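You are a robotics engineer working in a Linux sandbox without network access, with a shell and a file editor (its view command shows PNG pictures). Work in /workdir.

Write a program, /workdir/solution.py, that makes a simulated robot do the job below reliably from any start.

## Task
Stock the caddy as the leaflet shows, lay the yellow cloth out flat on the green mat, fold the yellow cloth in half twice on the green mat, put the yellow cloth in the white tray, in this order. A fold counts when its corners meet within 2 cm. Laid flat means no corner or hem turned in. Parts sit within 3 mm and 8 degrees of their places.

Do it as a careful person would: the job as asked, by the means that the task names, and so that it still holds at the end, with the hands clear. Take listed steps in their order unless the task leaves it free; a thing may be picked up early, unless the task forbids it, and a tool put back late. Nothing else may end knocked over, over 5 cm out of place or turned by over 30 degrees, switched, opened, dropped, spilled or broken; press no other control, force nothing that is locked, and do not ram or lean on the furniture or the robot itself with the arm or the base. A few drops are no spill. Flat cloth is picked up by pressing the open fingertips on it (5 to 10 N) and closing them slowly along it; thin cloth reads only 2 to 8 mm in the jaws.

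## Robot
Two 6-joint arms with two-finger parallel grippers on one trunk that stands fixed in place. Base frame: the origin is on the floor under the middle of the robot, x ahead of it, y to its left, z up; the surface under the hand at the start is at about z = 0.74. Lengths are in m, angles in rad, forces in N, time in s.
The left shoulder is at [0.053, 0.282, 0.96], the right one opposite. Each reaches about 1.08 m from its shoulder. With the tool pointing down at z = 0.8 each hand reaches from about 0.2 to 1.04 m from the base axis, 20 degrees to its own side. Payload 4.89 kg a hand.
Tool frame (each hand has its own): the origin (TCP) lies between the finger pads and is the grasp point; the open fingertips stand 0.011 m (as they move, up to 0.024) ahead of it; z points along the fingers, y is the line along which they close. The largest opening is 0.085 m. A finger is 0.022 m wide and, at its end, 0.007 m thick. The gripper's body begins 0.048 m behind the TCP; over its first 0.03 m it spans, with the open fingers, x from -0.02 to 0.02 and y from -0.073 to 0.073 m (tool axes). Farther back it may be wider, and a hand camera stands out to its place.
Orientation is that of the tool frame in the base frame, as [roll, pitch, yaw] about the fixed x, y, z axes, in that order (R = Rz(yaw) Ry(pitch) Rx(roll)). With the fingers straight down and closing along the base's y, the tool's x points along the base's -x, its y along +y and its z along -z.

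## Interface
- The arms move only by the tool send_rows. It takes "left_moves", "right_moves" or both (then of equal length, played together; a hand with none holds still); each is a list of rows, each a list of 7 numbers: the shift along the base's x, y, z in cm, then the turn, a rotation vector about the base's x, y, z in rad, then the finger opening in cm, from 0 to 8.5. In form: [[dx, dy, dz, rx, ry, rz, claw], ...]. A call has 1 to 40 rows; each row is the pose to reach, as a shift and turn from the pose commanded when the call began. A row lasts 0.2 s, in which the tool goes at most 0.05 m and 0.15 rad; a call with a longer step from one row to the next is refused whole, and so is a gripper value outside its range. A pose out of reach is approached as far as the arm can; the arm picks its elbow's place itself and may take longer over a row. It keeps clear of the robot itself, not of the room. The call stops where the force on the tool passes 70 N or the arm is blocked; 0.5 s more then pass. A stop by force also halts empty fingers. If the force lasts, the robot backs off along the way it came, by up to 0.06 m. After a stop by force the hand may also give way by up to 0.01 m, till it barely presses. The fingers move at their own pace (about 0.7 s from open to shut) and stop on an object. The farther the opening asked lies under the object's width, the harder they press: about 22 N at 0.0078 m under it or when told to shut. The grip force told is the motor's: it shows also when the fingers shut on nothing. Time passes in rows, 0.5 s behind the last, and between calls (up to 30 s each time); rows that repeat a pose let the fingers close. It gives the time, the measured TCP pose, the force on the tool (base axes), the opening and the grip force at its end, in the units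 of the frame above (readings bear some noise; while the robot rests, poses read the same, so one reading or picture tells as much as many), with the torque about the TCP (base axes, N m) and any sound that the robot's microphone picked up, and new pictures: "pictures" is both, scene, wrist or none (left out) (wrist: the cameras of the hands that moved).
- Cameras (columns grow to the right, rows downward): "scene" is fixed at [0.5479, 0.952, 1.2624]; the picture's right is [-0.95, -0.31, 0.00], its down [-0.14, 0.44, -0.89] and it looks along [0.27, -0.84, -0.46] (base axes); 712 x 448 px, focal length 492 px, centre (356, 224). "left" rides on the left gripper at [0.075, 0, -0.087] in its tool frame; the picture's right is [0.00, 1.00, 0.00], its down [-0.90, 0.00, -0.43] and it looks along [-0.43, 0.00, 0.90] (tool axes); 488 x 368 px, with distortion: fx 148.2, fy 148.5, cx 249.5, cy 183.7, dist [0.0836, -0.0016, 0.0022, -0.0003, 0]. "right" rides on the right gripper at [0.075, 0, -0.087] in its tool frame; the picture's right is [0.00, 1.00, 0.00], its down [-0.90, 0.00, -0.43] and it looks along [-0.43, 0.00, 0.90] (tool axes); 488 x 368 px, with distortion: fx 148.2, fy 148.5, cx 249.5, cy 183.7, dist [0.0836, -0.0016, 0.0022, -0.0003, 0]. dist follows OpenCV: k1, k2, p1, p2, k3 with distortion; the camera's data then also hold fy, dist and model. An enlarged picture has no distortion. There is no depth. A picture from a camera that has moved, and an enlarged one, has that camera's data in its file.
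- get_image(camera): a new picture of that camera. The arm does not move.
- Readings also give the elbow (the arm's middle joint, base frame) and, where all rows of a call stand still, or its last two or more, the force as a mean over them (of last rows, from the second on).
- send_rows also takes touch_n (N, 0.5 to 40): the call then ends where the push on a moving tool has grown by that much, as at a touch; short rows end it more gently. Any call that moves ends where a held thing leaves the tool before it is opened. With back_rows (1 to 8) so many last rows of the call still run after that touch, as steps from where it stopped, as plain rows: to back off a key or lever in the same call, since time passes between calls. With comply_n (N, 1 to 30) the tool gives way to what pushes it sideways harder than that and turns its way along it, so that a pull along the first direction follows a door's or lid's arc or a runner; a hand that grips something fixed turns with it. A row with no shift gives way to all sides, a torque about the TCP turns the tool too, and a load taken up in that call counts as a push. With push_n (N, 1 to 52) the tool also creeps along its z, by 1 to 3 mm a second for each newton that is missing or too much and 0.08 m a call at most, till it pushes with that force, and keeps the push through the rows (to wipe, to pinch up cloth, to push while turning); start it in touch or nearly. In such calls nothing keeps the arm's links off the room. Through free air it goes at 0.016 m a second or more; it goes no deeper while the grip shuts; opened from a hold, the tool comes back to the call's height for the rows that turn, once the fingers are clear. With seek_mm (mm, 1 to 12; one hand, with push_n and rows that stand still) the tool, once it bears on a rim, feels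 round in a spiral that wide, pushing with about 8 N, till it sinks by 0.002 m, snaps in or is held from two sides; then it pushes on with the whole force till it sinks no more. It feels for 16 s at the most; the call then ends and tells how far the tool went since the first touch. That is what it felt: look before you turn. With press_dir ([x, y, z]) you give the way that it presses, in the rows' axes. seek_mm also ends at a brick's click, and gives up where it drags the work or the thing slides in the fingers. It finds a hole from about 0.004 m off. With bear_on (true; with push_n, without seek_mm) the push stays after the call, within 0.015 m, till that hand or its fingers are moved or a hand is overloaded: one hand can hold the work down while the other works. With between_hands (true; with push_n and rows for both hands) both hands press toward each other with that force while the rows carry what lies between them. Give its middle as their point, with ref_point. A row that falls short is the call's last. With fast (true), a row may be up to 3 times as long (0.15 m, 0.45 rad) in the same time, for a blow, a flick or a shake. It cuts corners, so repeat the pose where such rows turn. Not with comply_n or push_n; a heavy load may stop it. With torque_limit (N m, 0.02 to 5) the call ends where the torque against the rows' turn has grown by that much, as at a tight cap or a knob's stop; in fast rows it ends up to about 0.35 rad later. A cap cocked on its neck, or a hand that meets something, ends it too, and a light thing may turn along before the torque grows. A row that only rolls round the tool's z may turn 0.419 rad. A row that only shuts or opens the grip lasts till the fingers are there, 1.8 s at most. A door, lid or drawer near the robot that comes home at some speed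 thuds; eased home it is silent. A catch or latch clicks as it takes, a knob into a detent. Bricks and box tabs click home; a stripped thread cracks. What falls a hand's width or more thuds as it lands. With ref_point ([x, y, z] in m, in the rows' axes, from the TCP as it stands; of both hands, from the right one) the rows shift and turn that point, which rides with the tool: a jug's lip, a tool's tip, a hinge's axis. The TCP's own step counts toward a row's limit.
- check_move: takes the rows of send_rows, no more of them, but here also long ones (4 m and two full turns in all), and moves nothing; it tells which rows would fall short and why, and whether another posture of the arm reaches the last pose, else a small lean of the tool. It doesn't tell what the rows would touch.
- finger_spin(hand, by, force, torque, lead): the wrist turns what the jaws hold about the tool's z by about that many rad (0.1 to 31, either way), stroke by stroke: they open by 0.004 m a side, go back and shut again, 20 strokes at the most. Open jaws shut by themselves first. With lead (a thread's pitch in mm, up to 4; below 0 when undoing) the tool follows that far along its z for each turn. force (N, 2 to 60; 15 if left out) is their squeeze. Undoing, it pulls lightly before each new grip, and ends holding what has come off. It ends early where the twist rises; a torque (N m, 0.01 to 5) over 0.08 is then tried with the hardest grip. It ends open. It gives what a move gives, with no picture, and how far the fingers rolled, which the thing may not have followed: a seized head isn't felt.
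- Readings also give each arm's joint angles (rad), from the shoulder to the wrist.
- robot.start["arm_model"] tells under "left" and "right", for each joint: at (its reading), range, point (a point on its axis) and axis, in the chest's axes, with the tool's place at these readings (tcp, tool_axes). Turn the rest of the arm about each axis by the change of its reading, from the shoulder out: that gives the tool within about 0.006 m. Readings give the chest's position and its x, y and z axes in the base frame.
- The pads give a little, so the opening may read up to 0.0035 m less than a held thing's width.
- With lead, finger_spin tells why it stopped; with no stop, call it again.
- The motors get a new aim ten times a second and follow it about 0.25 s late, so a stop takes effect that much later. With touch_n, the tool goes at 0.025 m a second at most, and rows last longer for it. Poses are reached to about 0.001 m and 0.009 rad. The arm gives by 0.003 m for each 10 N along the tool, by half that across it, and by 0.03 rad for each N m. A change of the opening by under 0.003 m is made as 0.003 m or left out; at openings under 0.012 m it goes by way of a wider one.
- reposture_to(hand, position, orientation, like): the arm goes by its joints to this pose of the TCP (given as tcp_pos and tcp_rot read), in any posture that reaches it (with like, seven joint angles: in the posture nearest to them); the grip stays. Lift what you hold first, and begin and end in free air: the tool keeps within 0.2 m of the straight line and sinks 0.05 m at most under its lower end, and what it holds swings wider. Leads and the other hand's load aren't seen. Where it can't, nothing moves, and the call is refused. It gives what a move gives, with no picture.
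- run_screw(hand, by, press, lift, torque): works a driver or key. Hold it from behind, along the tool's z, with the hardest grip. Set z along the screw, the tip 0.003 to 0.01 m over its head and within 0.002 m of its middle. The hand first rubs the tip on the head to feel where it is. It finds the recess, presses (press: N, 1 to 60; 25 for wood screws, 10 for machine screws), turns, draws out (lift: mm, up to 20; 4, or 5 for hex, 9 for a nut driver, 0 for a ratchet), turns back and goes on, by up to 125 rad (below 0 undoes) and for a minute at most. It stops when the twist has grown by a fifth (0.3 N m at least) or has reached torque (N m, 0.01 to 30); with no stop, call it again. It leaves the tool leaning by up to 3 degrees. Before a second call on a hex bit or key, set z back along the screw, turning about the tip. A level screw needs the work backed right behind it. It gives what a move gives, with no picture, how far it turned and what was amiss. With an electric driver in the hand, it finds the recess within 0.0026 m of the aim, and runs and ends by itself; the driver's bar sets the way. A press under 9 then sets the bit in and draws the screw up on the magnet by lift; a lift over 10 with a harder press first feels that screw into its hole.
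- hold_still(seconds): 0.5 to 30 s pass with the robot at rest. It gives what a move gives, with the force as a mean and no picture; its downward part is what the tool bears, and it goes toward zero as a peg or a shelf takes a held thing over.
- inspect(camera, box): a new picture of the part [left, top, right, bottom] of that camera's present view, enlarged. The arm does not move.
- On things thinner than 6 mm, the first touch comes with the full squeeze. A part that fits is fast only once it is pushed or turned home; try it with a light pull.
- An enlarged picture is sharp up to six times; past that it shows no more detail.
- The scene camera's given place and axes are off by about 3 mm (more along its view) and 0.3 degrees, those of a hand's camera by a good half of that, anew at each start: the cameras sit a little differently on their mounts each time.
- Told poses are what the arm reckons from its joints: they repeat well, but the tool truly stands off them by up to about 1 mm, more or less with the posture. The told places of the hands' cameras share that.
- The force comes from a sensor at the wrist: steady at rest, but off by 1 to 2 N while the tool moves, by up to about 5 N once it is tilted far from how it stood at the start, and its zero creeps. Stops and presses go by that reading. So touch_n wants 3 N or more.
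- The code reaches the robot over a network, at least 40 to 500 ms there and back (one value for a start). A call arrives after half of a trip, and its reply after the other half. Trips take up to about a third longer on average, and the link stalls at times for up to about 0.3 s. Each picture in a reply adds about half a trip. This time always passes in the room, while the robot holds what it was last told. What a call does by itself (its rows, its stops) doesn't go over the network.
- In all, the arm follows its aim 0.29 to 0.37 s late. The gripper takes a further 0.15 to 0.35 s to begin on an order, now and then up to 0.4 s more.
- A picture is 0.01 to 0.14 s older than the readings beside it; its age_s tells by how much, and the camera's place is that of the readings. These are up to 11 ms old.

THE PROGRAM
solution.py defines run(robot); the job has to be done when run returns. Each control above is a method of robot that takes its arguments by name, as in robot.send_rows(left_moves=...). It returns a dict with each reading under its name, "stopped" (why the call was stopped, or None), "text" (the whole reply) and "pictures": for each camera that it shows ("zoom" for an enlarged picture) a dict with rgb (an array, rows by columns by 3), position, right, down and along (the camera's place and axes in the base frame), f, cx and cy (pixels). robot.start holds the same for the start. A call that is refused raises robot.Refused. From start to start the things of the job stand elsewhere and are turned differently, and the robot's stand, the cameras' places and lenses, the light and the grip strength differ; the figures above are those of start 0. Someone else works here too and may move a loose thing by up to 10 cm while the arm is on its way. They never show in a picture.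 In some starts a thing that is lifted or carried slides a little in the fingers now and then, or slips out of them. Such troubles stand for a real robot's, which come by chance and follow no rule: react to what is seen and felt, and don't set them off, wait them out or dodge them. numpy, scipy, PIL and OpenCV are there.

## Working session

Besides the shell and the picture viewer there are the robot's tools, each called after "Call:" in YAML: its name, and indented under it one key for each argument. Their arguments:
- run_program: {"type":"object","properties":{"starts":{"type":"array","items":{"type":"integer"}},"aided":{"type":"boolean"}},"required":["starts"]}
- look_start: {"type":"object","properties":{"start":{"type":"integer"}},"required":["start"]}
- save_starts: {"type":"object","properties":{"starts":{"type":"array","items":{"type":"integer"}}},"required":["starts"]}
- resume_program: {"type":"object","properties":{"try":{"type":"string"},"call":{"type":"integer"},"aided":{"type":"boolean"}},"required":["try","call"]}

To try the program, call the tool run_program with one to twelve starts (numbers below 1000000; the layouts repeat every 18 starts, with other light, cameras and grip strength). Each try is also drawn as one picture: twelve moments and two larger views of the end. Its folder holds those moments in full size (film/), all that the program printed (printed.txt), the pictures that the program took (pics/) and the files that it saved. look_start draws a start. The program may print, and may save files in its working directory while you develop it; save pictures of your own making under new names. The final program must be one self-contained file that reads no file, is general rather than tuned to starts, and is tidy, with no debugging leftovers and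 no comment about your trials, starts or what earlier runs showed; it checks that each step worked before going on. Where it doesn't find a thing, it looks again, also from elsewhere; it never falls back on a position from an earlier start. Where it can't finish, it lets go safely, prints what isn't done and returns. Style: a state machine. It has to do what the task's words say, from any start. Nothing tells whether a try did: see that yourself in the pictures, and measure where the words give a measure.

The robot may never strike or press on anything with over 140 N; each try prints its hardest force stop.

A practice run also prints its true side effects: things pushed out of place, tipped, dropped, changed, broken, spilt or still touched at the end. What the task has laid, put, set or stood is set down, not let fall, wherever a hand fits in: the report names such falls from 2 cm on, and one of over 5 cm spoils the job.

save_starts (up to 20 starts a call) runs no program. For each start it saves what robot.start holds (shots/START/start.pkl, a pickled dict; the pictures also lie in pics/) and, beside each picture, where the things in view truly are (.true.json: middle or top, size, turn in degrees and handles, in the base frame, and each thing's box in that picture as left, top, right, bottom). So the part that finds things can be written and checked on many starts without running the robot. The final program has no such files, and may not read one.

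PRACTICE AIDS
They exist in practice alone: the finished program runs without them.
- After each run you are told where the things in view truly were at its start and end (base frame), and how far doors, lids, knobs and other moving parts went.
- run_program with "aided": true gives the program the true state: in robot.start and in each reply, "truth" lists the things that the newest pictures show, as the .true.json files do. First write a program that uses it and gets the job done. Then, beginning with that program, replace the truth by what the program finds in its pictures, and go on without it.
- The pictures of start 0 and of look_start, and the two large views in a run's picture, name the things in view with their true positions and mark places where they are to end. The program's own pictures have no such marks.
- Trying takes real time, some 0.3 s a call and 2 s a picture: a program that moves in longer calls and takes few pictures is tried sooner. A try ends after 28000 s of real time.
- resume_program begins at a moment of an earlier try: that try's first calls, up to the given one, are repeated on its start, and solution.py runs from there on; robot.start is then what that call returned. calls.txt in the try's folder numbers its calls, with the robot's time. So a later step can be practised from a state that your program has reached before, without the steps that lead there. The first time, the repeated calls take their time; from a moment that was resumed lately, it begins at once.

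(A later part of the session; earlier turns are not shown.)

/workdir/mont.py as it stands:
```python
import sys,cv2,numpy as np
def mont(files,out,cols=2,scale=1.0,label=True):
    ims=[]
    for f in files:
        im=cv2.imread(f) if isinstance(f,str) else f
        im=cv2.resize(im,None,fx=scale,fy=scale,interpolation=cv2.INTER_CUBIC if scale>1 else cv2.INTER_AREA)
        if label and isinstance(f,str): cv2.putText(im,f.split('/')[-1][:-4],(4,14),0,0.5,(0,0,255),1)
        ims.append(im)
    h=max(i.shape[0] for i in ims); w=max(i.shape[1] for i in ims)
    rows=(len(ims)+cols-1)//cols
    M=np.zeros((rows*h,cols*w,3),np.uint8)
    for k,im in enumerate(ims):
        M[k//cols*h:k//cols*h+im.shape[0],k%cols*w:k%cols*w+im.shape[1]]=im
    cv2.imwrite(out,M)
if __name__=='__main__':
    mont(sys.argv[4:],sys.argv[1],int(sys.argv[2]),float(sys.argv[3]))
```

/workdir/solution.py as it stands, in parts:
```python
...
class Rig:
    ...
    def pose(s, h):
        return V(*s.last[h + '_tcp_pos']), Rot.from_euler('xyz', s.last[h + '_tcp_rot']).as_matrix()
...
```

View /workdir/tmp/m.png

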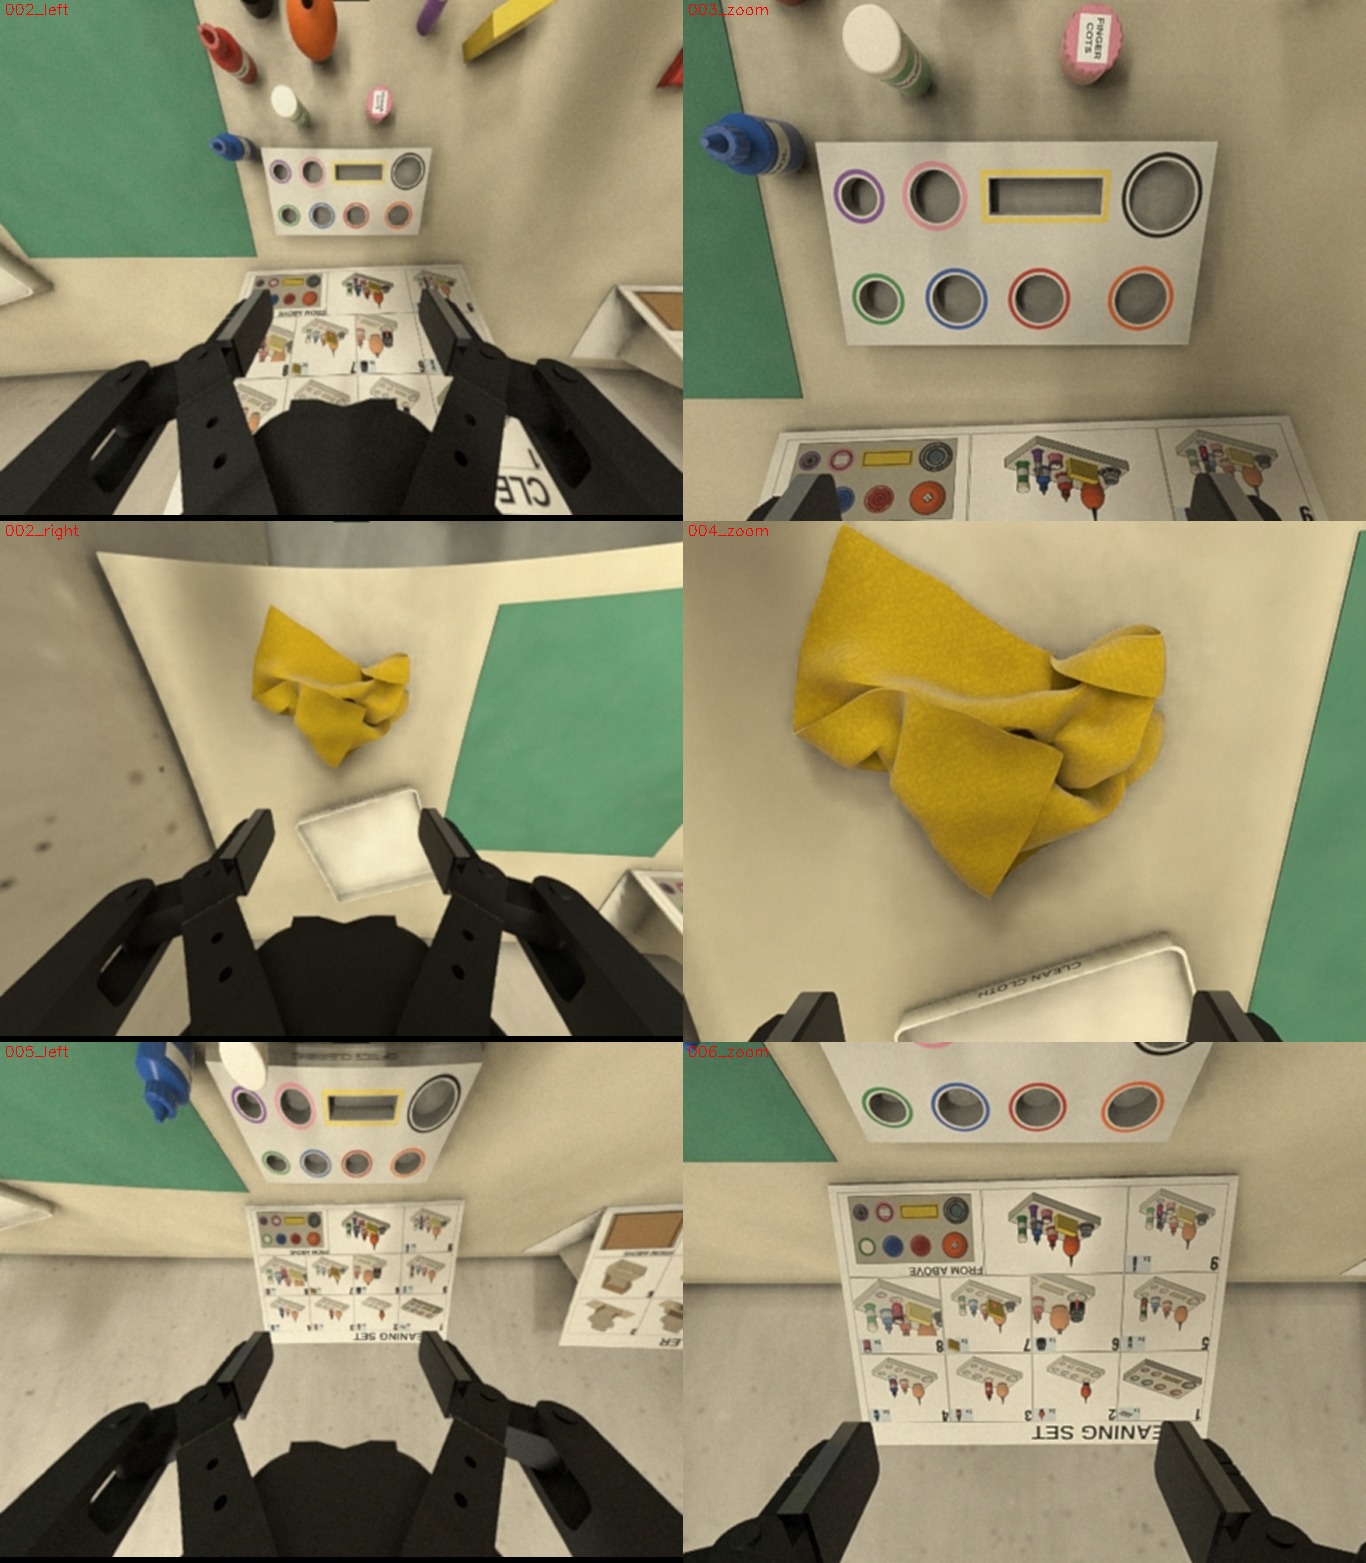

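```bash
cd /workdir; P=runs/003_start0/pics; python3 mont.py tmp/m.png 3 0.95 $P/003_right.png $P/008_zoom.png $P/010_zoom.png $P/011_right.png $P/011_scene.png $P/015_zoom.png; cat runs/003_start0/calls.txt | tr '\n' ';'
```

```text
1 2.1 s send_rows;2 3.1 s send_rows;3 4.9 s send_rows;4 6.4 s send_rows;5 14.7 s send_rows;6 14.8 s inspect;7 16.0 s send_rows;8 16.1 s inspect;9 20.7 s send_rows;10 25.9 s send_rows;11 28.1 s send_rows;12 30.6 s send_rows;13 30.8 s inspect;
```

View /workdir/tmp/m.png

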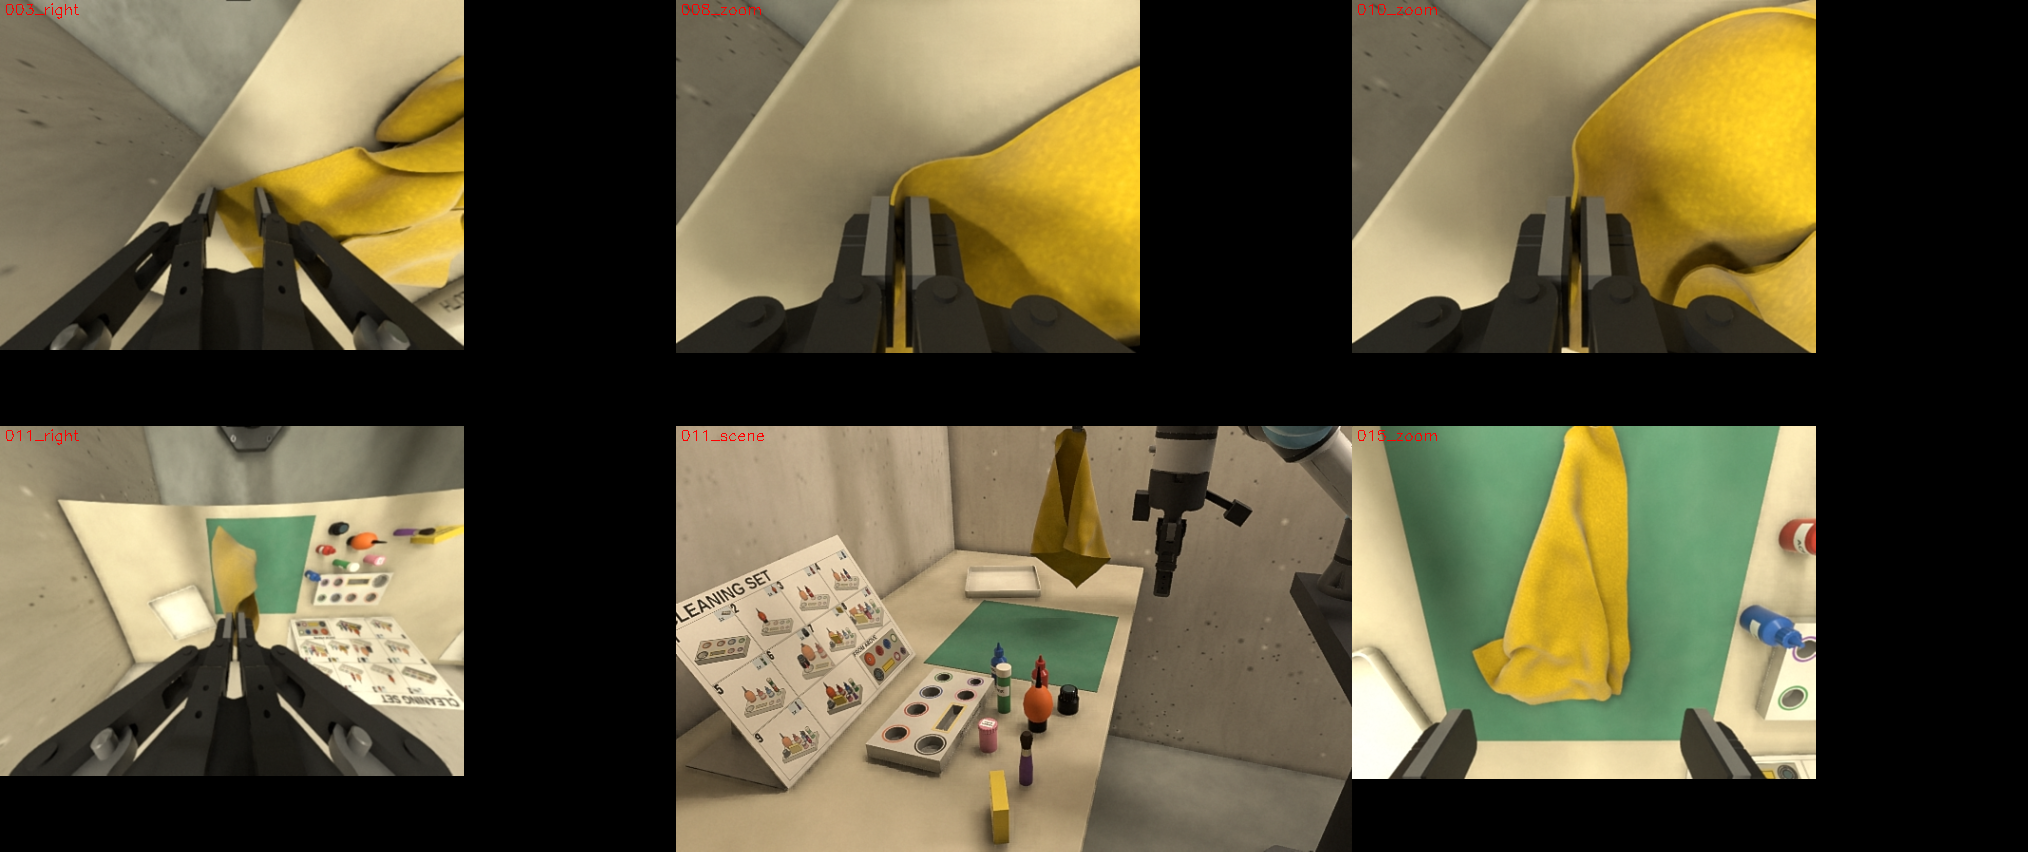

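```bash
cd /workdir
cat > src/base.py <<'EOF'
import math
import pickle, time  #dbg

import cv2
import numpy as np
from scipy import ndimage, optimize
from scipy.spatial.transform import Rotation

HANDS = ("left", "right")
TABLE_Z = 0.74
OPEN = 0.085
TIP = 0.0235            # the fingertips stand this far ahead of the TCP when nearly shut
CAMERA_IN_TOOL = np.array([0.075, 0.0, -0.087])
UP = np.array([0.0, 0.0, 1.0])


_log = open("log.txt", "w")  #dbg
def log(*a):  #dbg
    with np.printoptions(precision=4, suppress=True, linewidth=200):  #dbg
        print(*[round(float(x), 4) if isinstance(x, (float, np.floating)) else x for x in a], file=_log, flush=True)  #dbg
class Failure(Exception):
    """A step could not be done."""


# ---------------------------------------------------------------- geometry

def vec(*values):
    return np.array(values, float)


def at(xy, z):
    return vec(xy[0], xy[1], z)


def length(v):
    return float(np.linalg.norm(v))


def unit(v):
    return np.asarray(v, float) / max(length(v), 1e-9)


def heading(angle):
    return vec(math.cos(angle), math.sin(angle))


def bearing(v):
    return math.atan2(v[1], v[0])


def across(v):
    return vec(-v[1], v[0])


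def wrap(angle, period=2 * math.pi):
    return (angle + period / 2) % period - period / 2


def turn(rotvec):
    return Rotation.from_rotvec(np.asarray(rotvec, float)).as_matrix()


def turn_between(a, b):
    return Rotation.from_matrix(b @ a.T).as_rotvec()


def tool(yaw=0.0, pitch=0.0):
    """Fingers down, closing across the heading `yaw` and leaning toward it by `pitch`."""
    return turn([0, 0, yaw]) @ turn([0, -pitch, 0]) @ np.diag([-1.0, 1.0, -1.0])


def leaned(rot, toward, angle):
    """The orientation `rot` with its fingers swung toward a level direction."""
    return turn(angle * unit(vec(toward[1], -toward[0], 0))) @ rot


# ---------------------------------------------------------------- pictures

class View:
    """A picture with its camera's geometry."""

    def __init__(self, picture):
        self.rgb = picture.get("rgb")
        self.position = vec(*picture["position"])
        self.axes = np.array([picture["right"], picture["down"], picture["along"]], float)
        self.focal = vec(picture["f"], picture.get("fy", picture["f"]))
        self.centre = vec(picture["cx"], picture["cy"])
        self.dist = picture.get("dist")

    def pixels(self, points):
        local = (np.asarray(points, float) - self.position) @ self.axes.T
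        xy = local[..., :2] / np.maximum(local[..., 2:], 1e-3)
        if self.dist is not None:
            k1, k2, p1, p2 = self.dist[:4]
            xy = np.clip(xy, -3, 3)
            x, y = xy[..., 0], xy[..., 1]
            r2 = x * x + y * y
            gain = 1 + k1 * r2 + k2 * r2 * r2
            xy = np.stack([x * gain + 2 * p1 * x * y + p2 * (r2 + 2 * x * x),
                           y * gain + p1 * (r2 + 2 * y * y) + 2 * p2 * x * y], -1)
        return xy * self.focal + self.centre - 0.5

    def rays(self, pixels):
        xy = (np.asarray(pixels, float) + 0.5 - self.centre) / self.focal
        if self.dist is not None:
            xy = cv2.undistortPoints(xy.reshape(-1, 1, 2), np.eye(3), vec(*self.dist)).reshape(xy.shape)
        return np.concatenate([xy, np.ones_like(xy[..., :1])], -1) @ self.axes

    def on_level(self, pixels, z):
        rays = self.rays(pixels)
        return self.position + rays * ((z - self.position[2]) / np.minimum(rays[..., 2:], -1e-3))

    def sample(self, points):
        """Colours at a grid of points; zero where they lie outside the picture."""
        uv = self.pixels(points).astype(np.float32)
        return cv2.remap(self.rgb, uv[..., 0], uv[..., 1], cv2.INTER_LINEAR)


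class Chart:
    """A picture redrawn as a plan of one level: rows run along x, columns along y."""

    def __init__(self, view, low, high, z, cell=0.001):
        self.view, self.low, self.cell, self.z = view, vec(*low), cell, z
        xs, ys = (np.arange(a, b, cell) for a, b in zip(low, high))
        self.points = np.stack([*np.meshgrid(xs, ys, indexing="ij"), np.full((len(xs), len(ys)), z)], -1)
        self.rgb = view.sample(self.points)

    def outline(self, mask):
        """The outer edge of the largest patch of `mask`, as points of the base frame."""
        contours, _ = cv2.findContours(mask.astype(np.uint8), cv2.RETR_EXTERNAL, cv2.CHAIN_APPROX_NONE)
        if not contours:
            return None
        return self.low + max(contours, key=cv2.contourArea)[:, 0, ::-1] * self.cell


# ---------------------------------------------------------------- the robot

class Rig:
    """The robot, moved by absolute poses."""

    UPPER_ARM, FOREARM, WRIST_SIDE, WRIST_LINK, WRIST_TO_TCP = 0.425, 0.392, 0.134, 0.1, 0.242

    def __init__(self, robot):
        self.robot = robot
        self.last = robot.start
        self.grip = {h: min(OPEN, self.width(h)) for h in HANDS}
        chest = vec(*robot.start["chest position"])
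        self.shoulder = {h: chest + robot.start["arm_model"][h]["point"][0] for h in HANDS}
        self.lens = {h: View(robot.start["pictures"][h]) for h in HANDS}
        self.mount = {h: self.lens[h].axes @ self.rot(h) for h in HANDS}
        self.scene = View(robot.start["pictures"]["scene"])
        self.calls, self.truth = 0, robot.start.get("truth")  #dbg

    def pos(self, hand):
        return vec(*self.last[hand + "_tcp_pos"])

    def rot(self, hand):
        return Rotation.from_euler("xyz", self.last[hand + "_tcp_rot"]).as_matrix()

    def width(self, hand):
        return self.last[hand + "_grip_width"]

    def force(self, hand):
        return vec(*self.last[hand + "_contact_force"])

    def posture(self, hand, pos, rot):
        """Shoulder-to-wrist span, the last joint's angle and the wrist's place for a pose."""
        side = -1 if hand == "left" else 1
        centre = pos - self.WRIST_TO_TCP * rot[:, 2] - self.shoulder[hand]
        swing = bearing(centre) - math.asin(side * self.WRIST_SIDE / max(length(centre[:2]), 0.15))
        normal = at(across(heading(swing)), 0)
        link = unit(np.cross(rot[:, 2], normal))
        wrist = centre - self.WRIST_LINK * link - side * self.WRIST_SIDE * normal
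        roll = math.atan2(rot[:, 1] @ link, -rot[:, 0] @ link)
        return length(wrist), roll, wrist + self.shoulder[hand]

    def reaches(self, hand, pos, rot):
        span, roll, _ = self.posture(hand, pos, rot)
        return span < self.UPPER_ARM + self.FOREARM - 0.008 and abs(roll) < 2.9

    def within_reach(self, hand, pos, rot):
        """The orientation nearest to `rot`, leaning outward, in which the hand reaches `pos`."""
        outward = (pos - self.shoulder[hand])[:2]
        for angle in np.arange(0, 1.0, 0.02):
            if self.reaches(hand, pos, leaned(rot, outward, angle)):
                return leaned(rot, outward, angle)
        return rot

    def move(self, step=0.045, swing=0.13, grip_step=1.0, hold=0, **options):
        """Takes left= and right= lists of (position, orientation, opening); None keeps a value."""
        ways = {h: options.pop(h) for h in HANDS if h in options}
        now = {h: (self.pos(h), self.rot(h), self.grip[h]) for h in ways}
        base = dict(now)
        path = {h: [] for h in ways}
        for goals in zip(*ways.values()):
            goal = {h: tuple(a if b is None else b for a, b in zip(now[h], g)) for h, g in zip(ways, goals)}
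            spin = {h: turn_between(now[h][1], goal[h][1]) for h in ways}
            count = max(1, *(math.ceil(max(length(goal[h][0] - now[h][0]) / step, length(spin[h]) / swing,
                                           abs(goal[h][2] - now[h][2]) / grip_step) - 1e-6) for h in ways))
            for h in ways:
                (p, r, g), (p1, _, g1) = now[h], goal[h]
                path[h] += [(p + t * (p1 - p), turn(t * spin[h]) @ r, g + t * (g1 - g))
                            for t in np.arange(1, count + 1) / count]
            now = goal
        for h in ways:
            path[h] += path[h][-1:] * hold
        for first in range(0, len(path[next(iter(ways))]), 40):
            rows = {}
            for h in ways:
                part = path[h][first:first + 40]
                rows[h + "_moves"] = [[*map(float, 100 * (p - base[h][0])), *map(float, turn_between(base[h][1], r)),
                                       float(np.clip(100 * g, 0, 100 * OPEN))] for p, r, g in part]
                base[h], self.grip[h] = part[-1], part[-1][2]
            self.last = self.robot.send_rows(**rows, **options)
            self.note(ways)  #dbg
            if self.last["stopped"]:
                break
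        return self.last["stopped"]

    def note(self, hands):  #dbg
        self.calls += 1; L = self.last  #dbg
        extra = [l[:150] for l in L["text"].split("\n") if not l.startswith(("left_", "right_", "chest", "time", "left joints", "right joints"))]  #dbg
        log(f"  #{self.calls} t={L['time']}", *[f"{h[0]}:{L[h+'_tcp_pos']} F{L[h+'_contact_force']} w{L[h+'_grip_width']} g{L[h+'_finger_force']}" for h in hands], *extra)  #dbg
    def camera(self, hand, pos=None, rot=None):
        """The hand's camera, without a picture, at the present or a given pose."""
        pos, rot = (self.pos(hand), self.rot(hand)) if pos is None else (pos, rot)
        lens, axes = self.lens[hand], self.mount[hand] @ rot.T
        return View(dict(position=pos + rot @ CAMERA_IN_TOOL, right=axes[0], down=axes[1], along=axes[2],
                         f=lens.focal[0], fy=lens.focal[1], cx=lens.centre[0], cy=lens.centre[1], dist=lens.dist))

    def zoom(self, camera, points, tag=""):
        """An enlarged picture that holds the given points."""
        view = self.scene if camera == "scene" else self.camera(camera)
        size = vec(*(self.scene if camera == "scene" else self.lens[camera]).rgb.shape[1::-1])
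        uv = np.clip(view.pixels(points).reshape(-1, 2), 0, size)
        middle = (uv.min(0) + uv.max(0)) / 2
        half = size / 2 * np.clip((np.ptp(uv, axis=0) / size).max(), 1 / 6, 1)
        middle = np.clip(middle, half, size - half)
        reply = self.robot.inspect(camera=camera, box=[int(round(v)) for v in (*(middle - half), *(middle + half))])
        self.calls += 1; self.truth = reply.get("truth")  #dbg
        pickle.dump(dict(pic=reply["pictures"]["zoom"], truth=self.truth, camera=camera, last={k: v for k, v in self.last.items() if k not in ("pictures", "truth")}), open(f"z{self.calls:03d}_{tag}.pkl", "wb"))  #dbg
        log(f"  #{self.calls} zoom {camera} {tag}")  #dbg
        return View(reply["pictures"]["zoom"])


def box_points(low, high, *levels):
    return np.array([(x, y, z) for x in (low[0], high[0]) for y in (low[1], high[1]) for z in levels])
def true_thing(rig, name):  #dbg
    return next((t for t in rig.truth or [] if t["name"] == name), None)  #dbg
EOF
cat > build.py <<'EOF'
import sys,re
final='--final' in sys.argv
parts=[a for a in sys.argv[1:] if not a.startswith('--')]
txt='\n\n'.join(open(f'src/{p}.py').read() for p in parts)
if final:
    txt='\n'.join(l for l in txt.split('\n') if not l.rstrip().endswith('#dbg'))
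    txt=re.sub(r'\n{4,}','\n\n\n',txt)
open('solution.py','w').write(txt)
compile(txt,'solution.py','exec')
print('built',len(txt.split('\n')),'lines')
EOF
cat > src/exp2.py <<'EOF'
def ymask(rgb):
    f=rgb.astype(np.float32)+1
    return (f[...,2]/f[...,1]<0.5)&(f[...,0]>f[...,1])&(f[...,0]<1.6*f[...,1])&(f[...,1]>30)
def ctruth(g):
    c=true_thing(g,'yellow cloth')
    if c: log('   cloth',c['own_corners'],c['lies_open'],c['top_z'])
    return c
def pinch(g,h,p,close_dir,opening=0.035,gstep=0.007,near=0.0):
    yaw=near+wrap(bearing(close_dir)-math.pi/2-near,math.pi)
    for pitch in np.arange(0,0.7,0.03):
        R=tool(yaw,pitch*np.sign(math.cos(yaw))); 
        tcp=at(p,0.743)-TIP*R[:,2]+UP*0.011*math.sin(pitch)
        if g.reaches(h,tcp+UP*0.05,R): break
    g.move(**{h:[(tcp+UP*0.06,g.within_reach(h,tcp+UP*0.06,R),opening),(tcp+UP*0.012,R,opening)]})
    g.move(**{h:[(tcp-UP*0.006,R,opening)]},step=0.005,touch_n=4)
    g.move(**{h:[(None,None,opening)]*2+[(None,None,0.0)]},grip_step=gstep,hold=1,push_n=7,press_dir=[0,0,-1])
    return R
def look(g,h,low,high,tag,pos=None):
    mid=(vec(*low)+vec(*high))/2
    p=at(mid+vec(-0.05,0),1.03) if pos is None else pos
    g.move(**{h:[(p,g.within_reach(h,p,tool(0,0.2)),OPEN)]})
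    v=g.zoom(h,box_points(low,high,0.742),tag)
    ch=Chart(v,low,high,0.745)
    return ch.outline(ymask(ch.rgb)),ctruth(g)
def run(robot):
    g=Rig(robot)
    c=ctruth(g)
    oc=np.array(c['own_corners']); ctr=vec(*c['centre'])
    k=np.argmax(np.linalg.norm((oc-ctr)[:,:2],axis=1))
    d=unit((ctr-oc[k])[:2])
    mat=vec(*true_thing(g,'green mat')['top'])[:2]
    g.move(left=[(vec(0.55,0.35,1.05),tool(),OPEN)])
    R=pinch(g,'right',oc[k][:2]+d*0.022,d)
    x0=mat[0]-0.06
    yC=mat[1]+0.10
    Rr=tool(0) if (d@R[:2,1])>0 else None
    p=g.pos('right')
    top=vec(x0,yC+0.02,1.15)
    g.move(right=[(at(p,1.0),None,None),(at(p,1.15),None,None),(top,g.within_reach('right',top,tool()),None)],hold=4)
    way=[]
    for t in np.linspace(0,1,6)[1:]:
        q=vec(x0,yC+0.02-0.42*t,1.15-0.37*min(1,t*1.05)); way.append((q,g.within_reach('right',q,tool()),None))
    g.move(right=way,step=0.03)
    A=g.pos('right')[:2]
    o,c=look(g,'left',(x0-0.18,A[1]+0.05),(x0+0.18,A[1]+0.48),'kite',vec(x0-0.05,A[1]+0.36,1.0))
    dist=np.linalg.norm(o-A,axis=1); C=o[dist.argmax()]; ax=unit(C-A)
    log('A',A,'C',C,dist.max())
    # hem point 9 cm from the tip
    dc=np.linalg.norm(o-C,axis=1)
    cand=o[abs(dc-0.09)<0.002]
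    lat=(cand-A)@across(ax)
    P=cand[np.abs(lat).argmax()]; s=np.sign(lat[np.abs(lat).argmax()])
    e=unit(P-C); n=across(e); n=n*np.sign(n@(A-P))
    log('P',P,'n',n)
    Rl=pinch(g,'left',P+n*0.012,n)
    Pp=g.pos('left')[:2]; span=length(Pp-A)
    log('span',span)
    spin=wrap(math.pi/2-bearing(Pp-A))
    Rl=turn([0,0,spin])@Rl
    def pair(x,z,sp,y=mat[1]-0.03,lean=0.0):
        pl,pr=vec(x,y+sp/2,z),vec(x,y-sp/2,z)
        return (pl,g.within_reach('left',pl,leaned(Rl,(1,0),lean)),None),(pr,g.within_reach('right',pr,leaned(Rr,(1,0),lean)),None)
    def both(ws,**k): g.move(left=[w[0] for w in ws],right=[w[1] for w in ws],**k)
    Rr=tool()
    both([pair(x0,0.85,span-0.01,y=(A[1]+Pp[1])/2),pair(x0,1.03,span)],hold=3)
    for extra in (0.0,0.01,0.02):
        both([pair(x0,1.03,span+extra)],hold=3)
    g.zoom('scene',box_points((x0-0.1,mat[1]-0.25),(x0+0.1,mat[1]+0.2),0.74,1.08),'hang'); ctruth(g)
    xs=mat[0]+0.11
    both([pair(xs-0.07,1.02,span,lean=0.2),pair(xs,1.0,span,lean=0.4)],hold=3)
    both([pair(xs-0.28*t,1.0-0.225*min(1,t*1.1),span,lean=0.4) for t in np.linspace(0,1,6)[1:]],step=0.03)
    g.move(left=[(None,None,0.03)],hold=1)
    g.move(left=[(g.pos('left')+vec(-0.02,0.02,0.06),None,None)])
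    A=g.pos('right')[:2]
    o,c=look(g,'left',(A[0]-0.05,A[1]-0.05),(A[0]+0.32,A[1]+0.42),'tri',vec(A[0]+0.08,A[1]+0.27,1.02))
    B=o[o[:,0].argmax()]
    log('B',B,length(B-A))
    near=o[abs(np.linalg.norm(o-B,axis=1)-0.04)<0.002]
    d=unit(unit(near[(near-B)[:,1].argmax()]-B)+unit(near[(near-B)[:,1].argmin()]-B))
    Rl=pinch(g,'left',B+0.022*d,d,near=0.6)
    Pp=g.pos('left')[:2]; span=length(Pp-A); log('span',span)
    spin=wrap(math.pi/2-bearing(Pp-A))
    Rl=turn([0,0,spin])@Rl
    g.move(left=[(g.pos('left')+UP*0.04,None,None)],right=[(g.pos('right')+UP*0.03,None,None)])
    both([pair(x0,0.92,span-0.02,y=(A[1]+Pp[1])/2),pair(x0,1.08,span,y=mat[1])],hold=3)
    g.zoom('scene',box_points((x0-0.1,mat[1]-0.25),(x0+0.1,mat[1]+0.2),0.74,1.1),'hang2'); ctruth(g)
    xs=mat[0]+0.14
    both([pair(xs-0.07,1.07,span,lean=0.3,y=mat[1]),pair(xs,1.04,span,lean=0.5,y=mat[1])],hold=3)
    both([pair(xs-0.31*t,1.04-0.27*min(1,t*1.08),span,lean=0.5,y=mat[1]) for t in np.linspace(0,1,6)[1:]],step=0.03)
    g.move(left=[(None,None,0.03)],right=[(None,None,0.03)],hold=1)
    g.move(left=[(g.pos('left')+vec(-0.03,0.02,0.05),None,None),(vec(0.55,0.35,1.05),tool(),OPEN)],right=[(g.pos('right')+vec(-0.03,-0.02,0.05),None,None),(vec(0.62,-0.2,1.0),tool(),OPEN)])
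    o,c=look(g,'right',mat-0.21,mat+0.21,'flat')
    print(c['own_corners'],c['lies_open'])
EOF
python3 build.py base exp2
cat > zs.py <<'EOF'
# montage of dumped zooms: zs.py out cols scale glob...
import sys,glob,pickle,cv2,numpy as np
from mont import mont
ims=[]
for g in sys.argv[4:]:
    for f in sorted(glob.glob(g),key=lambda f:(int(f.split('start')[1].split('/')[0].split('_')[0]),f)):
        d=pickle.load(open(f,'rb')); im=d['pic']['rgb'][:,:,::-1].copy()
        if im.shape[1]>500: im=im[38:410,112:600].copy()
        cv2.putText(im,f.split('start')[1][:-4],(4,22),0,0.8,(0,0,255),2); ims.append(im)
mont(ims,sys.argv[1],int(sys.argv[2]),float(sys.argv[3]))
EOF
```

```text
built 345 lines
```

Call:
run_program:
  starts: [0,2,4,6,8,9]
  aided: true

```text
start 0: the program ran to its end; ended at 79 s after 34 calls; force stops 0; side effects: none; picture: runs/004_start0/film.png
truly, at the start (base frame, m): air blower middle [0.714, 0.305, 0.802], turned -87.0 degrees; acetone dropper middle [0.736, 0.206, 0.785], turned 82.0 degrees; alcohol dropper middle [0.827, 0.185, 0.785], turned 103.0 degrees; swab tube middle [0.786, 0.275, 0.787], turned 131.0 degrees; inspection loupe middle [0.674, 0.237, 0.763], turned -80.0 degrees; lens tissue pack middle [0.709, 0.521, 0.771], turned 114.0 degrees; finger cot tub middle [0.777, 0.381, 0.765], turned -3.0 degrees; lens brush middle [0.696, 0.436, 0.786], turned -100.0 degrees; yellow cloth middle [0.731, -0.386, 0.759], its own corners [[0.697, -0.3, 0.741], [0.743, -0.351, 0.741], [0.735, -0.356, 0.778], [0.627, -0.472, 0.741]], 29% lying open; green mat top [0.82, -0.02, 0.742], turned -90.0 degrees; white tray top [0.999, -0.338, 0.744], turned -70.0 degrees; white tray middle [0.999, -0.338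, 0.752], turned -70.0 degrees; cleaning caddy middle [0.89, 0.34, 0.754], turned -90.0 degrees
truly, at the end (base frame, m): air blower middle [0.714, 0.305, 0.802], turned -87.0 degrees; acetone dropper middle [0.736, 0.206, 0.785], turned 82.0 degrees; alcohol dropper middle [0.827, 0.185, 0.785], turned 103.0 degrees; swab tube middle [0.786, 0.275, 0.787], turned 131.0 degrees; inspection loupe middle [0.674, 0.237, 0.763], turned -80.0 degrees; lens tissue pack middle [0.709, 0.521, 0.771], turned 114.0 degrees; finger cot tub middle [0.777, 0.381, 0.765], turned -3.0 degrees; lens brush middle [0.696, 0.436, 0.786], turned -100.0 degrees; yellow cloth middle [0.826, -0.142, 0.753], its own corners [[0.881, -0.24, 0.741], [0.813, -0.052, 0.754], [0.903, -0.225, 0.743], [0.673, -0.153, 0.745]], 42% lying open; green mat top [0.82, -0.02, 0.742], turned -90.0 degrees; white tray top [0.999, -0.338, 0.744], turned -70.0 degrees
[[0.881, -0.24, 0.741], [0.813, -0.052, 0.754], [0.903, -0.225, 0.743], [0.673, -0.153, 0.745]] 0.42

start 2: the program ran to its end; ended at 91 s after 34 calls; force stops 0; side effects: none; picture: runs/004_start2/film.png
truly, at the start (base frame, m): air blower middle [0.675, 0.298, 0.802], turned 11.0 degrees; acetone dropper middle [0.912, 0.545, 0.785], turned -122.0 degrees; alcohol dropper middle [0.726, 0.484, 0.785], turned 168.0 degrees; swab tube middle [0.782, 0.422, 0.787], turned -135.0 degrees; inspection loupe middle [0.601, 0.021, 0.763], turned 76.0 degrees; lens tissue pack middle [0.716, 0.566, 0.771], turned 134.0 degrees; finger cot tub middle [0.784, 0.277, 0.765], turned -65.0 degrees; lens brush middle [0.658, 0.426, 0.786], turned -96.0 degrees; yellow cloth middle [0.73, -0.333, 0.757], its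 own corners [[0.696, -0.244, 0.741], [0.782, -0.28, 0.742], [0.783, -0.289, 0.746], [0.622, -0.39, 0.741]], 26% lying open; green mat top [0.82, -0.02, 0.742], turned -90.0 degrees; white tray top [1.053, -0.322, 0.744], turned -55.0 degrees; cleaning caddy middle [0.89, 0.34, 0.754], turned -90.0 degrees
truly, at the end (base frame, m): air blower middle [0.675, 0.298, 0.802], turned 11.0 degrees; acetone dropper middle [0.912, 0.545, 0.785], turned -122.0 degrees; alcohol dropper middle [0.726, 0.484, 0.785], turned 168.0 degrees; swab tube middle [0.782, 0.422, 0.787], turned -135.0 degrees; inspection loupe middle [0.601, 0.021, 0.763], turned 76.0 degrees; lens tissue pack middle [0.716, 0.566, 0.771], turned 134.0 degrees; finger cot tub middle [0.784, 0.277, 0.765], turned -65.0 degrees; lens brush middle [0.658, 0.426, 0.786], turned -96.0 degrees; yellow cloth middle [0.954, -0.14, 0.758], its own corners [[1.025, -0.184, 0.741], [0.804, -0.084, 0.757], [1.035, -0.158, 0.747], [0.981, -0.252, 0.75]], 32% lying open; green mat top [0.82, -0.02, 0.742], turned -90.0 degrees; white tray top [1.053, -0.322, 0.744], turned -55.0 degrees
[[1.025, -0.184, 0.741], [0.804, -0.084, 0.757], [1.035, -0.158, 0.747], [0.981, -0.252, 0.75]] 0.32

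start 4: the program ran to its end; ended at 73 s after 34 calls; force stops 0; side effects: none; picture: runs/004_start4/film.png
truly, at the start (base frame, m): air blower middle [0.719, 0.278, 0.802], turned -97.0 degrees; acetone dropper middle [0.621, 0.379, 0.785], turned -100.0 degrees; alcohol dropper middle [0.65, 0.483, 0.785], turned 34.0 degrees; swab tube middle [0.785, 0.213, 0.787], turned 52.0 degrees; inspection loupe middle [0.705, 0.195, 0.763], turned -122.0 degrees; lens tissue pack middle [0.751, 0.44, 0.771], turned -11.0 degrees; finger cot tub middle [0.765, 0.13, 0.765], turned -42.0 degrees; lens brush middle [0.629, 0.302, 0.786], turned -92.0 degrees; yellow cloth middle [0.708, -0.403, 0.758], its own corners [[0.668, -0.313, 0.741], [0.75, -0.349, 0.743], [0.763, -0.375, 0.75], [0.599, -0.436, 0.741]], 27% lying open; green mat top [0.82, -0.07, 0.742], turned -90.0 degrees; white tray top [1.015, -0.374, 0.744], turned -79.0 degrees
truly, at the end (base frame, m): air blower middle [0.719, 0.278, 0.802], turned -97.0 degrees; acetone dropper middle [0.621, 0.379, 0.785], turned -100.0 degrees; alcohol dropper middle [0.65, 0.483, 0.785], turned 34.0 degrees; swab tube middle [0.785, 0.213, 0.787], turned 52.0 degrees; inspection loupe middle [0.705, 0.195, 0.763], turned -122.0 degrees; lens tissue pack middle [0.751, 0.44, 0.771], turned -11.0 degrees; finger cot tub middle [0.765, 0.13, 0.765], turned -42.0 degrees; lens brush middle [0.629, 0.302, 0.786], turned -92.0 degrees; yellow cloth middle [0.925, -0.189, 0.759], its own corners [[0.985, -0.206, 0.749], [0.836, -0.101, 0.764], [0.952, -0.264, 0.743], [0.95, -0.331, 0.745]], 32% lying open; green mat top [0.82, -0.07, 0.742], turned -90.0 degrees; white tray top [1.015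, -0.374, 0.744], turned -79.0 degrees
[[0.985, -0.206, 0.749], [0.836, -0.101, 0.764], [0.952, -0.264, 0.743], [0.95, -0.331, 0.745]] 0.32

start 6: the program ran to its end; ended at 88 s after 34 calls; force stops 0; side effects: none; picture: runs/004_start6/film.png
truly, at the start (base frame, m): air blower middle [0.932, 0.526, 0.802], turned -87.0 degrees; acetone dropper middle [0.836, 0.424, 0.785], turned 69.0 degrees; alcohol dropper middle [0.761, 0.556, 0.785], turned -146.0 degrees; swab tube middle [0.687, 0.313, 0.787], turned -136.0 degrees; inspection loupe middle [0.747, 0.28, 0.763], turned 89.0 degrees; lens tissue pack middle [0.83, 0.284, 0.771], turned -103.0 degrees; finger cot tub middle [0.745, 0.198, 0.765], turned -87.0 degrees; lens brush middle [0.691, 0.266, 0.786], turned -101.0 degrees; yellow cloth middle [0.766, -0.376, 0.757], its own corners [[0.73, -0.285, 0.746], [0.806, -0.333, 0.743], [0.811, -0.349, 0.77], [0.663, -0.429, 0.741]], 30% lying open; green mat top [0.87, -0.02, 0.742], turned -90.0 degrees; white tray top [1.028, -0.371, 0.744], turned -73.0 degrees; cleaning caddy middle [0.94, 0.34, 0.754], turned -90.0 degrees
truly, at the end (base frame, m): air blower middle [0.932, 0.526, 0.802], turned -87.0 degrees; acetone dropper middle [0.836, 0.424, 0.785], turned 69.0 degrees; alcohol dropper middle [0.761, 0.556, 0.785], turned -146.0 degrees; swab tube middle [0.687, 0.313, 0.787], turned -136.0 degrees; inspection loupe middle [0.747, 0.28, 0.763], turned 89.0 degrees; lens tissue pack middle [0.83, 0.284, 0.771], turned -103.0 degrees; finger cot tub middle [0.745, 0.198, 0.765], turned -87.0 degrees; lens brush middle [0.691, 0.266, 0.786], turned -101.0 degrees; yellow cloth middle [0.872, -0.123, 0.753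], its own corners [[0.931, -0.245, 0.741], [0.839, -0.042, 0.747], [0.953, -0.212, 0.744], [0.727, -0.146, 0.75]], 40% lying open; green mat top [0.87, -0.02, 0.742], turned -90.0 degrees; white tray top [1.028, -0.371, 0.744], turned -73.0 degrees
[[0.931, -0.245, 0.741], [0.839, -0.042, 0.747], [0.953, -0.212, 0.744], [0.727, -0.146, 0.75]] 0.4

start 8: the program ran to its end; ended at 71 s after 34 calls; force stops 0; side effects: none; picture: runs/004_start8/film.png
truly, at the start (base frame, m): air blower middle [0.771, 0.219, 0.802], turned -117.0 degrees; acetone dropper middle [0.771, 0.43, 0.785], turned -159.0 degrees; alcohol dropper middle [0.758, 0.141, 0.785], turned -93.0 degrees; swab tube middle [0.733, 0.493, 0.787], turned -97.0 degrees; inspection loupe middle [0.654, 0.203, 0.763], turned -70.0 degrees; lens tissue pack middle [0.618, 0.311, 0.771], turned 104.0 degrees; finger cot tub middle [0.683, 0.374, 0.765], turned -55.0 degrees; lens brush middle [0.764, 0.288, 0.786], turned -69.0 degrees; yellow cloth middle [0.733, -0.369, 0.759], its own corners [[0.694, -0.279, 0.741], [0.772, -0.318, 0.742], [0.783, -0.343, 0.754], [0.63, -0.43, 0.741]], 28% lying open; green mat top [0.82, -0.07, 0.742], turned -90.0 degrees; white tray top [0.958, -0.396, 0.744], turned -89.0 degrees
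truly, at the end (base frame, m): air blower middle [0.771, 0.219, 0.802], turned -117.0 degrees; acetone dropper middle [0.771, 0.43, 0.785], turned -159.0 degrees; alcohol dropper middle [0.758, 0.141, 0.785], turned -93.0 degrees; swab tube middle [0.733, 0.493, 0.787], turned -97.0 degrees; inspection loupe middle [0.654, 0.203, 0.763], turned -70.0 degrees; lens tissue pack middle [0.618, 0.311, 0.771], turned 104.0 degrees; finger cot tub middle [0.683, 0.374, 0.765], turned -55.0 degrees; lens brush middle [0.764, 0.288, 0.786], turned -69.0 degrees; yellow cloth middle [0.735, -0.079, 0.75], its own corners [[0.809, -0.057, 0.743], [0.734, 0.09, 0.743], [0.894, -0.091, 0.743], [0.734, -0.262, 0.743]], 56% lying open; green mat top [0.82, -0.07, 0.742], turned -90.0 degrees; white tray top [0.958, -0.396, 0.744], turned -89.0 degrees
[[0.809, -0.057, 0.743], [0.734, 0.09, 0.743], [0.894, -0.091, 0.743], [0.734, -0.262, 0.743]] 0.56

start 9: the program ran to its end; ended at 86 s after 34 calls; force stops 0; side effects: none; picture: runs/004_start9/film.png
truly, at the start (base frame, m): air blower middle [0.709, 0.272, 0.802], turned 57.0 degrees; acetone dropper middle [0.805, 0.45, 0.785], turned -109.0 degrees; alcohol dropper middle [0.752, 0.354, 0.785], turned 64.0 degrees; swab tube middle [0.7, 0.594, 0.787], turned 168.0 degrees; inspection loupe middle [0.832, 0.269, 0.763], turned 149.0 degrees; lens tissue pack middle [0.827, 0.598, 0.771], turned 101.0 degrees; finger cot tub middle [0.727, 0.415, 0.765], turned 109.0 degrees; lens brush middle [0.819, 0.521, 0.786], turned -87.0 degrees; yellow cloth middle [0.787, -0.271, 0.758], its own corners [[0.751, -0.176, 0.741], [0.821, -0.203, 0.743], [0.835, -0.226, 0.755], [0.692, -0.365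, 0.741]], 26% lying open; green mat top [0.87, 0.03, 0.742], turned -90.0 degrees; white tray top [1.056, -0.307, 0.744], turned -88.0 degrees
truly, at the end (base frame, m): air blower middle [0.709, 0.272, 0.802], turned 57.0 degrees; acetone dropper middle [0.805, 0.45, 0.785], turned -109.0 degrees; alcohol dropper middle [0.752, 0.354, 0.785], turned 64.0 degrees; swab tube middle [0.7, 0.594, 0.787], turned 168.0 degrees; inspection loupe middle [0.832, 0.269, 0.763], turned 149.0 degrees; lens tissue pack middle [0.827, 0.598, 0.771], turned 101.0 degrees; finger cot tub middle [0.727, 0.415, 0.765], turned 109.0 degrees; lens brush middle [0.819, 0.521, 0.786], turned -87.0 degrees; yellow cloth middle [0.878, -0.087, 0.754], its own corners [[0.937, -0.118, 0.756], [0.885, -0.009, 0.757], [0.956, -0.163, 0.771], [0.724, -0.116, 0.748]], 34% lying open; green mat top [0.87, 0.03, 0.742], turned -90.0 degrees; white tray top [1.056, -0.307, 0.744], turned -88.0 degrees
[[0.937, -0.118, 0.756], [0.885, -0.009, 0.757], [0.956, -0.163, 0.771], [0.724, -0.116, 0.748]] 0.34
```

```bash
cd /workdir; ls runs | tail -6; ls runs/*4_start0; python3 zs.py tmp/m.png 5 0.6 'runs/004_*/z*.pkl'
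```

```text
004_start0
004_start2
004_start4
004_start6
004_start8
004_start9
calls.txt
film
film.png
log.txt
pics
printed.txt
solution.py
z008_kite.pkl
z016_hang.pkl
z022_tri.pkl
z028_hang2.pkl
z034_flat.pkl
```

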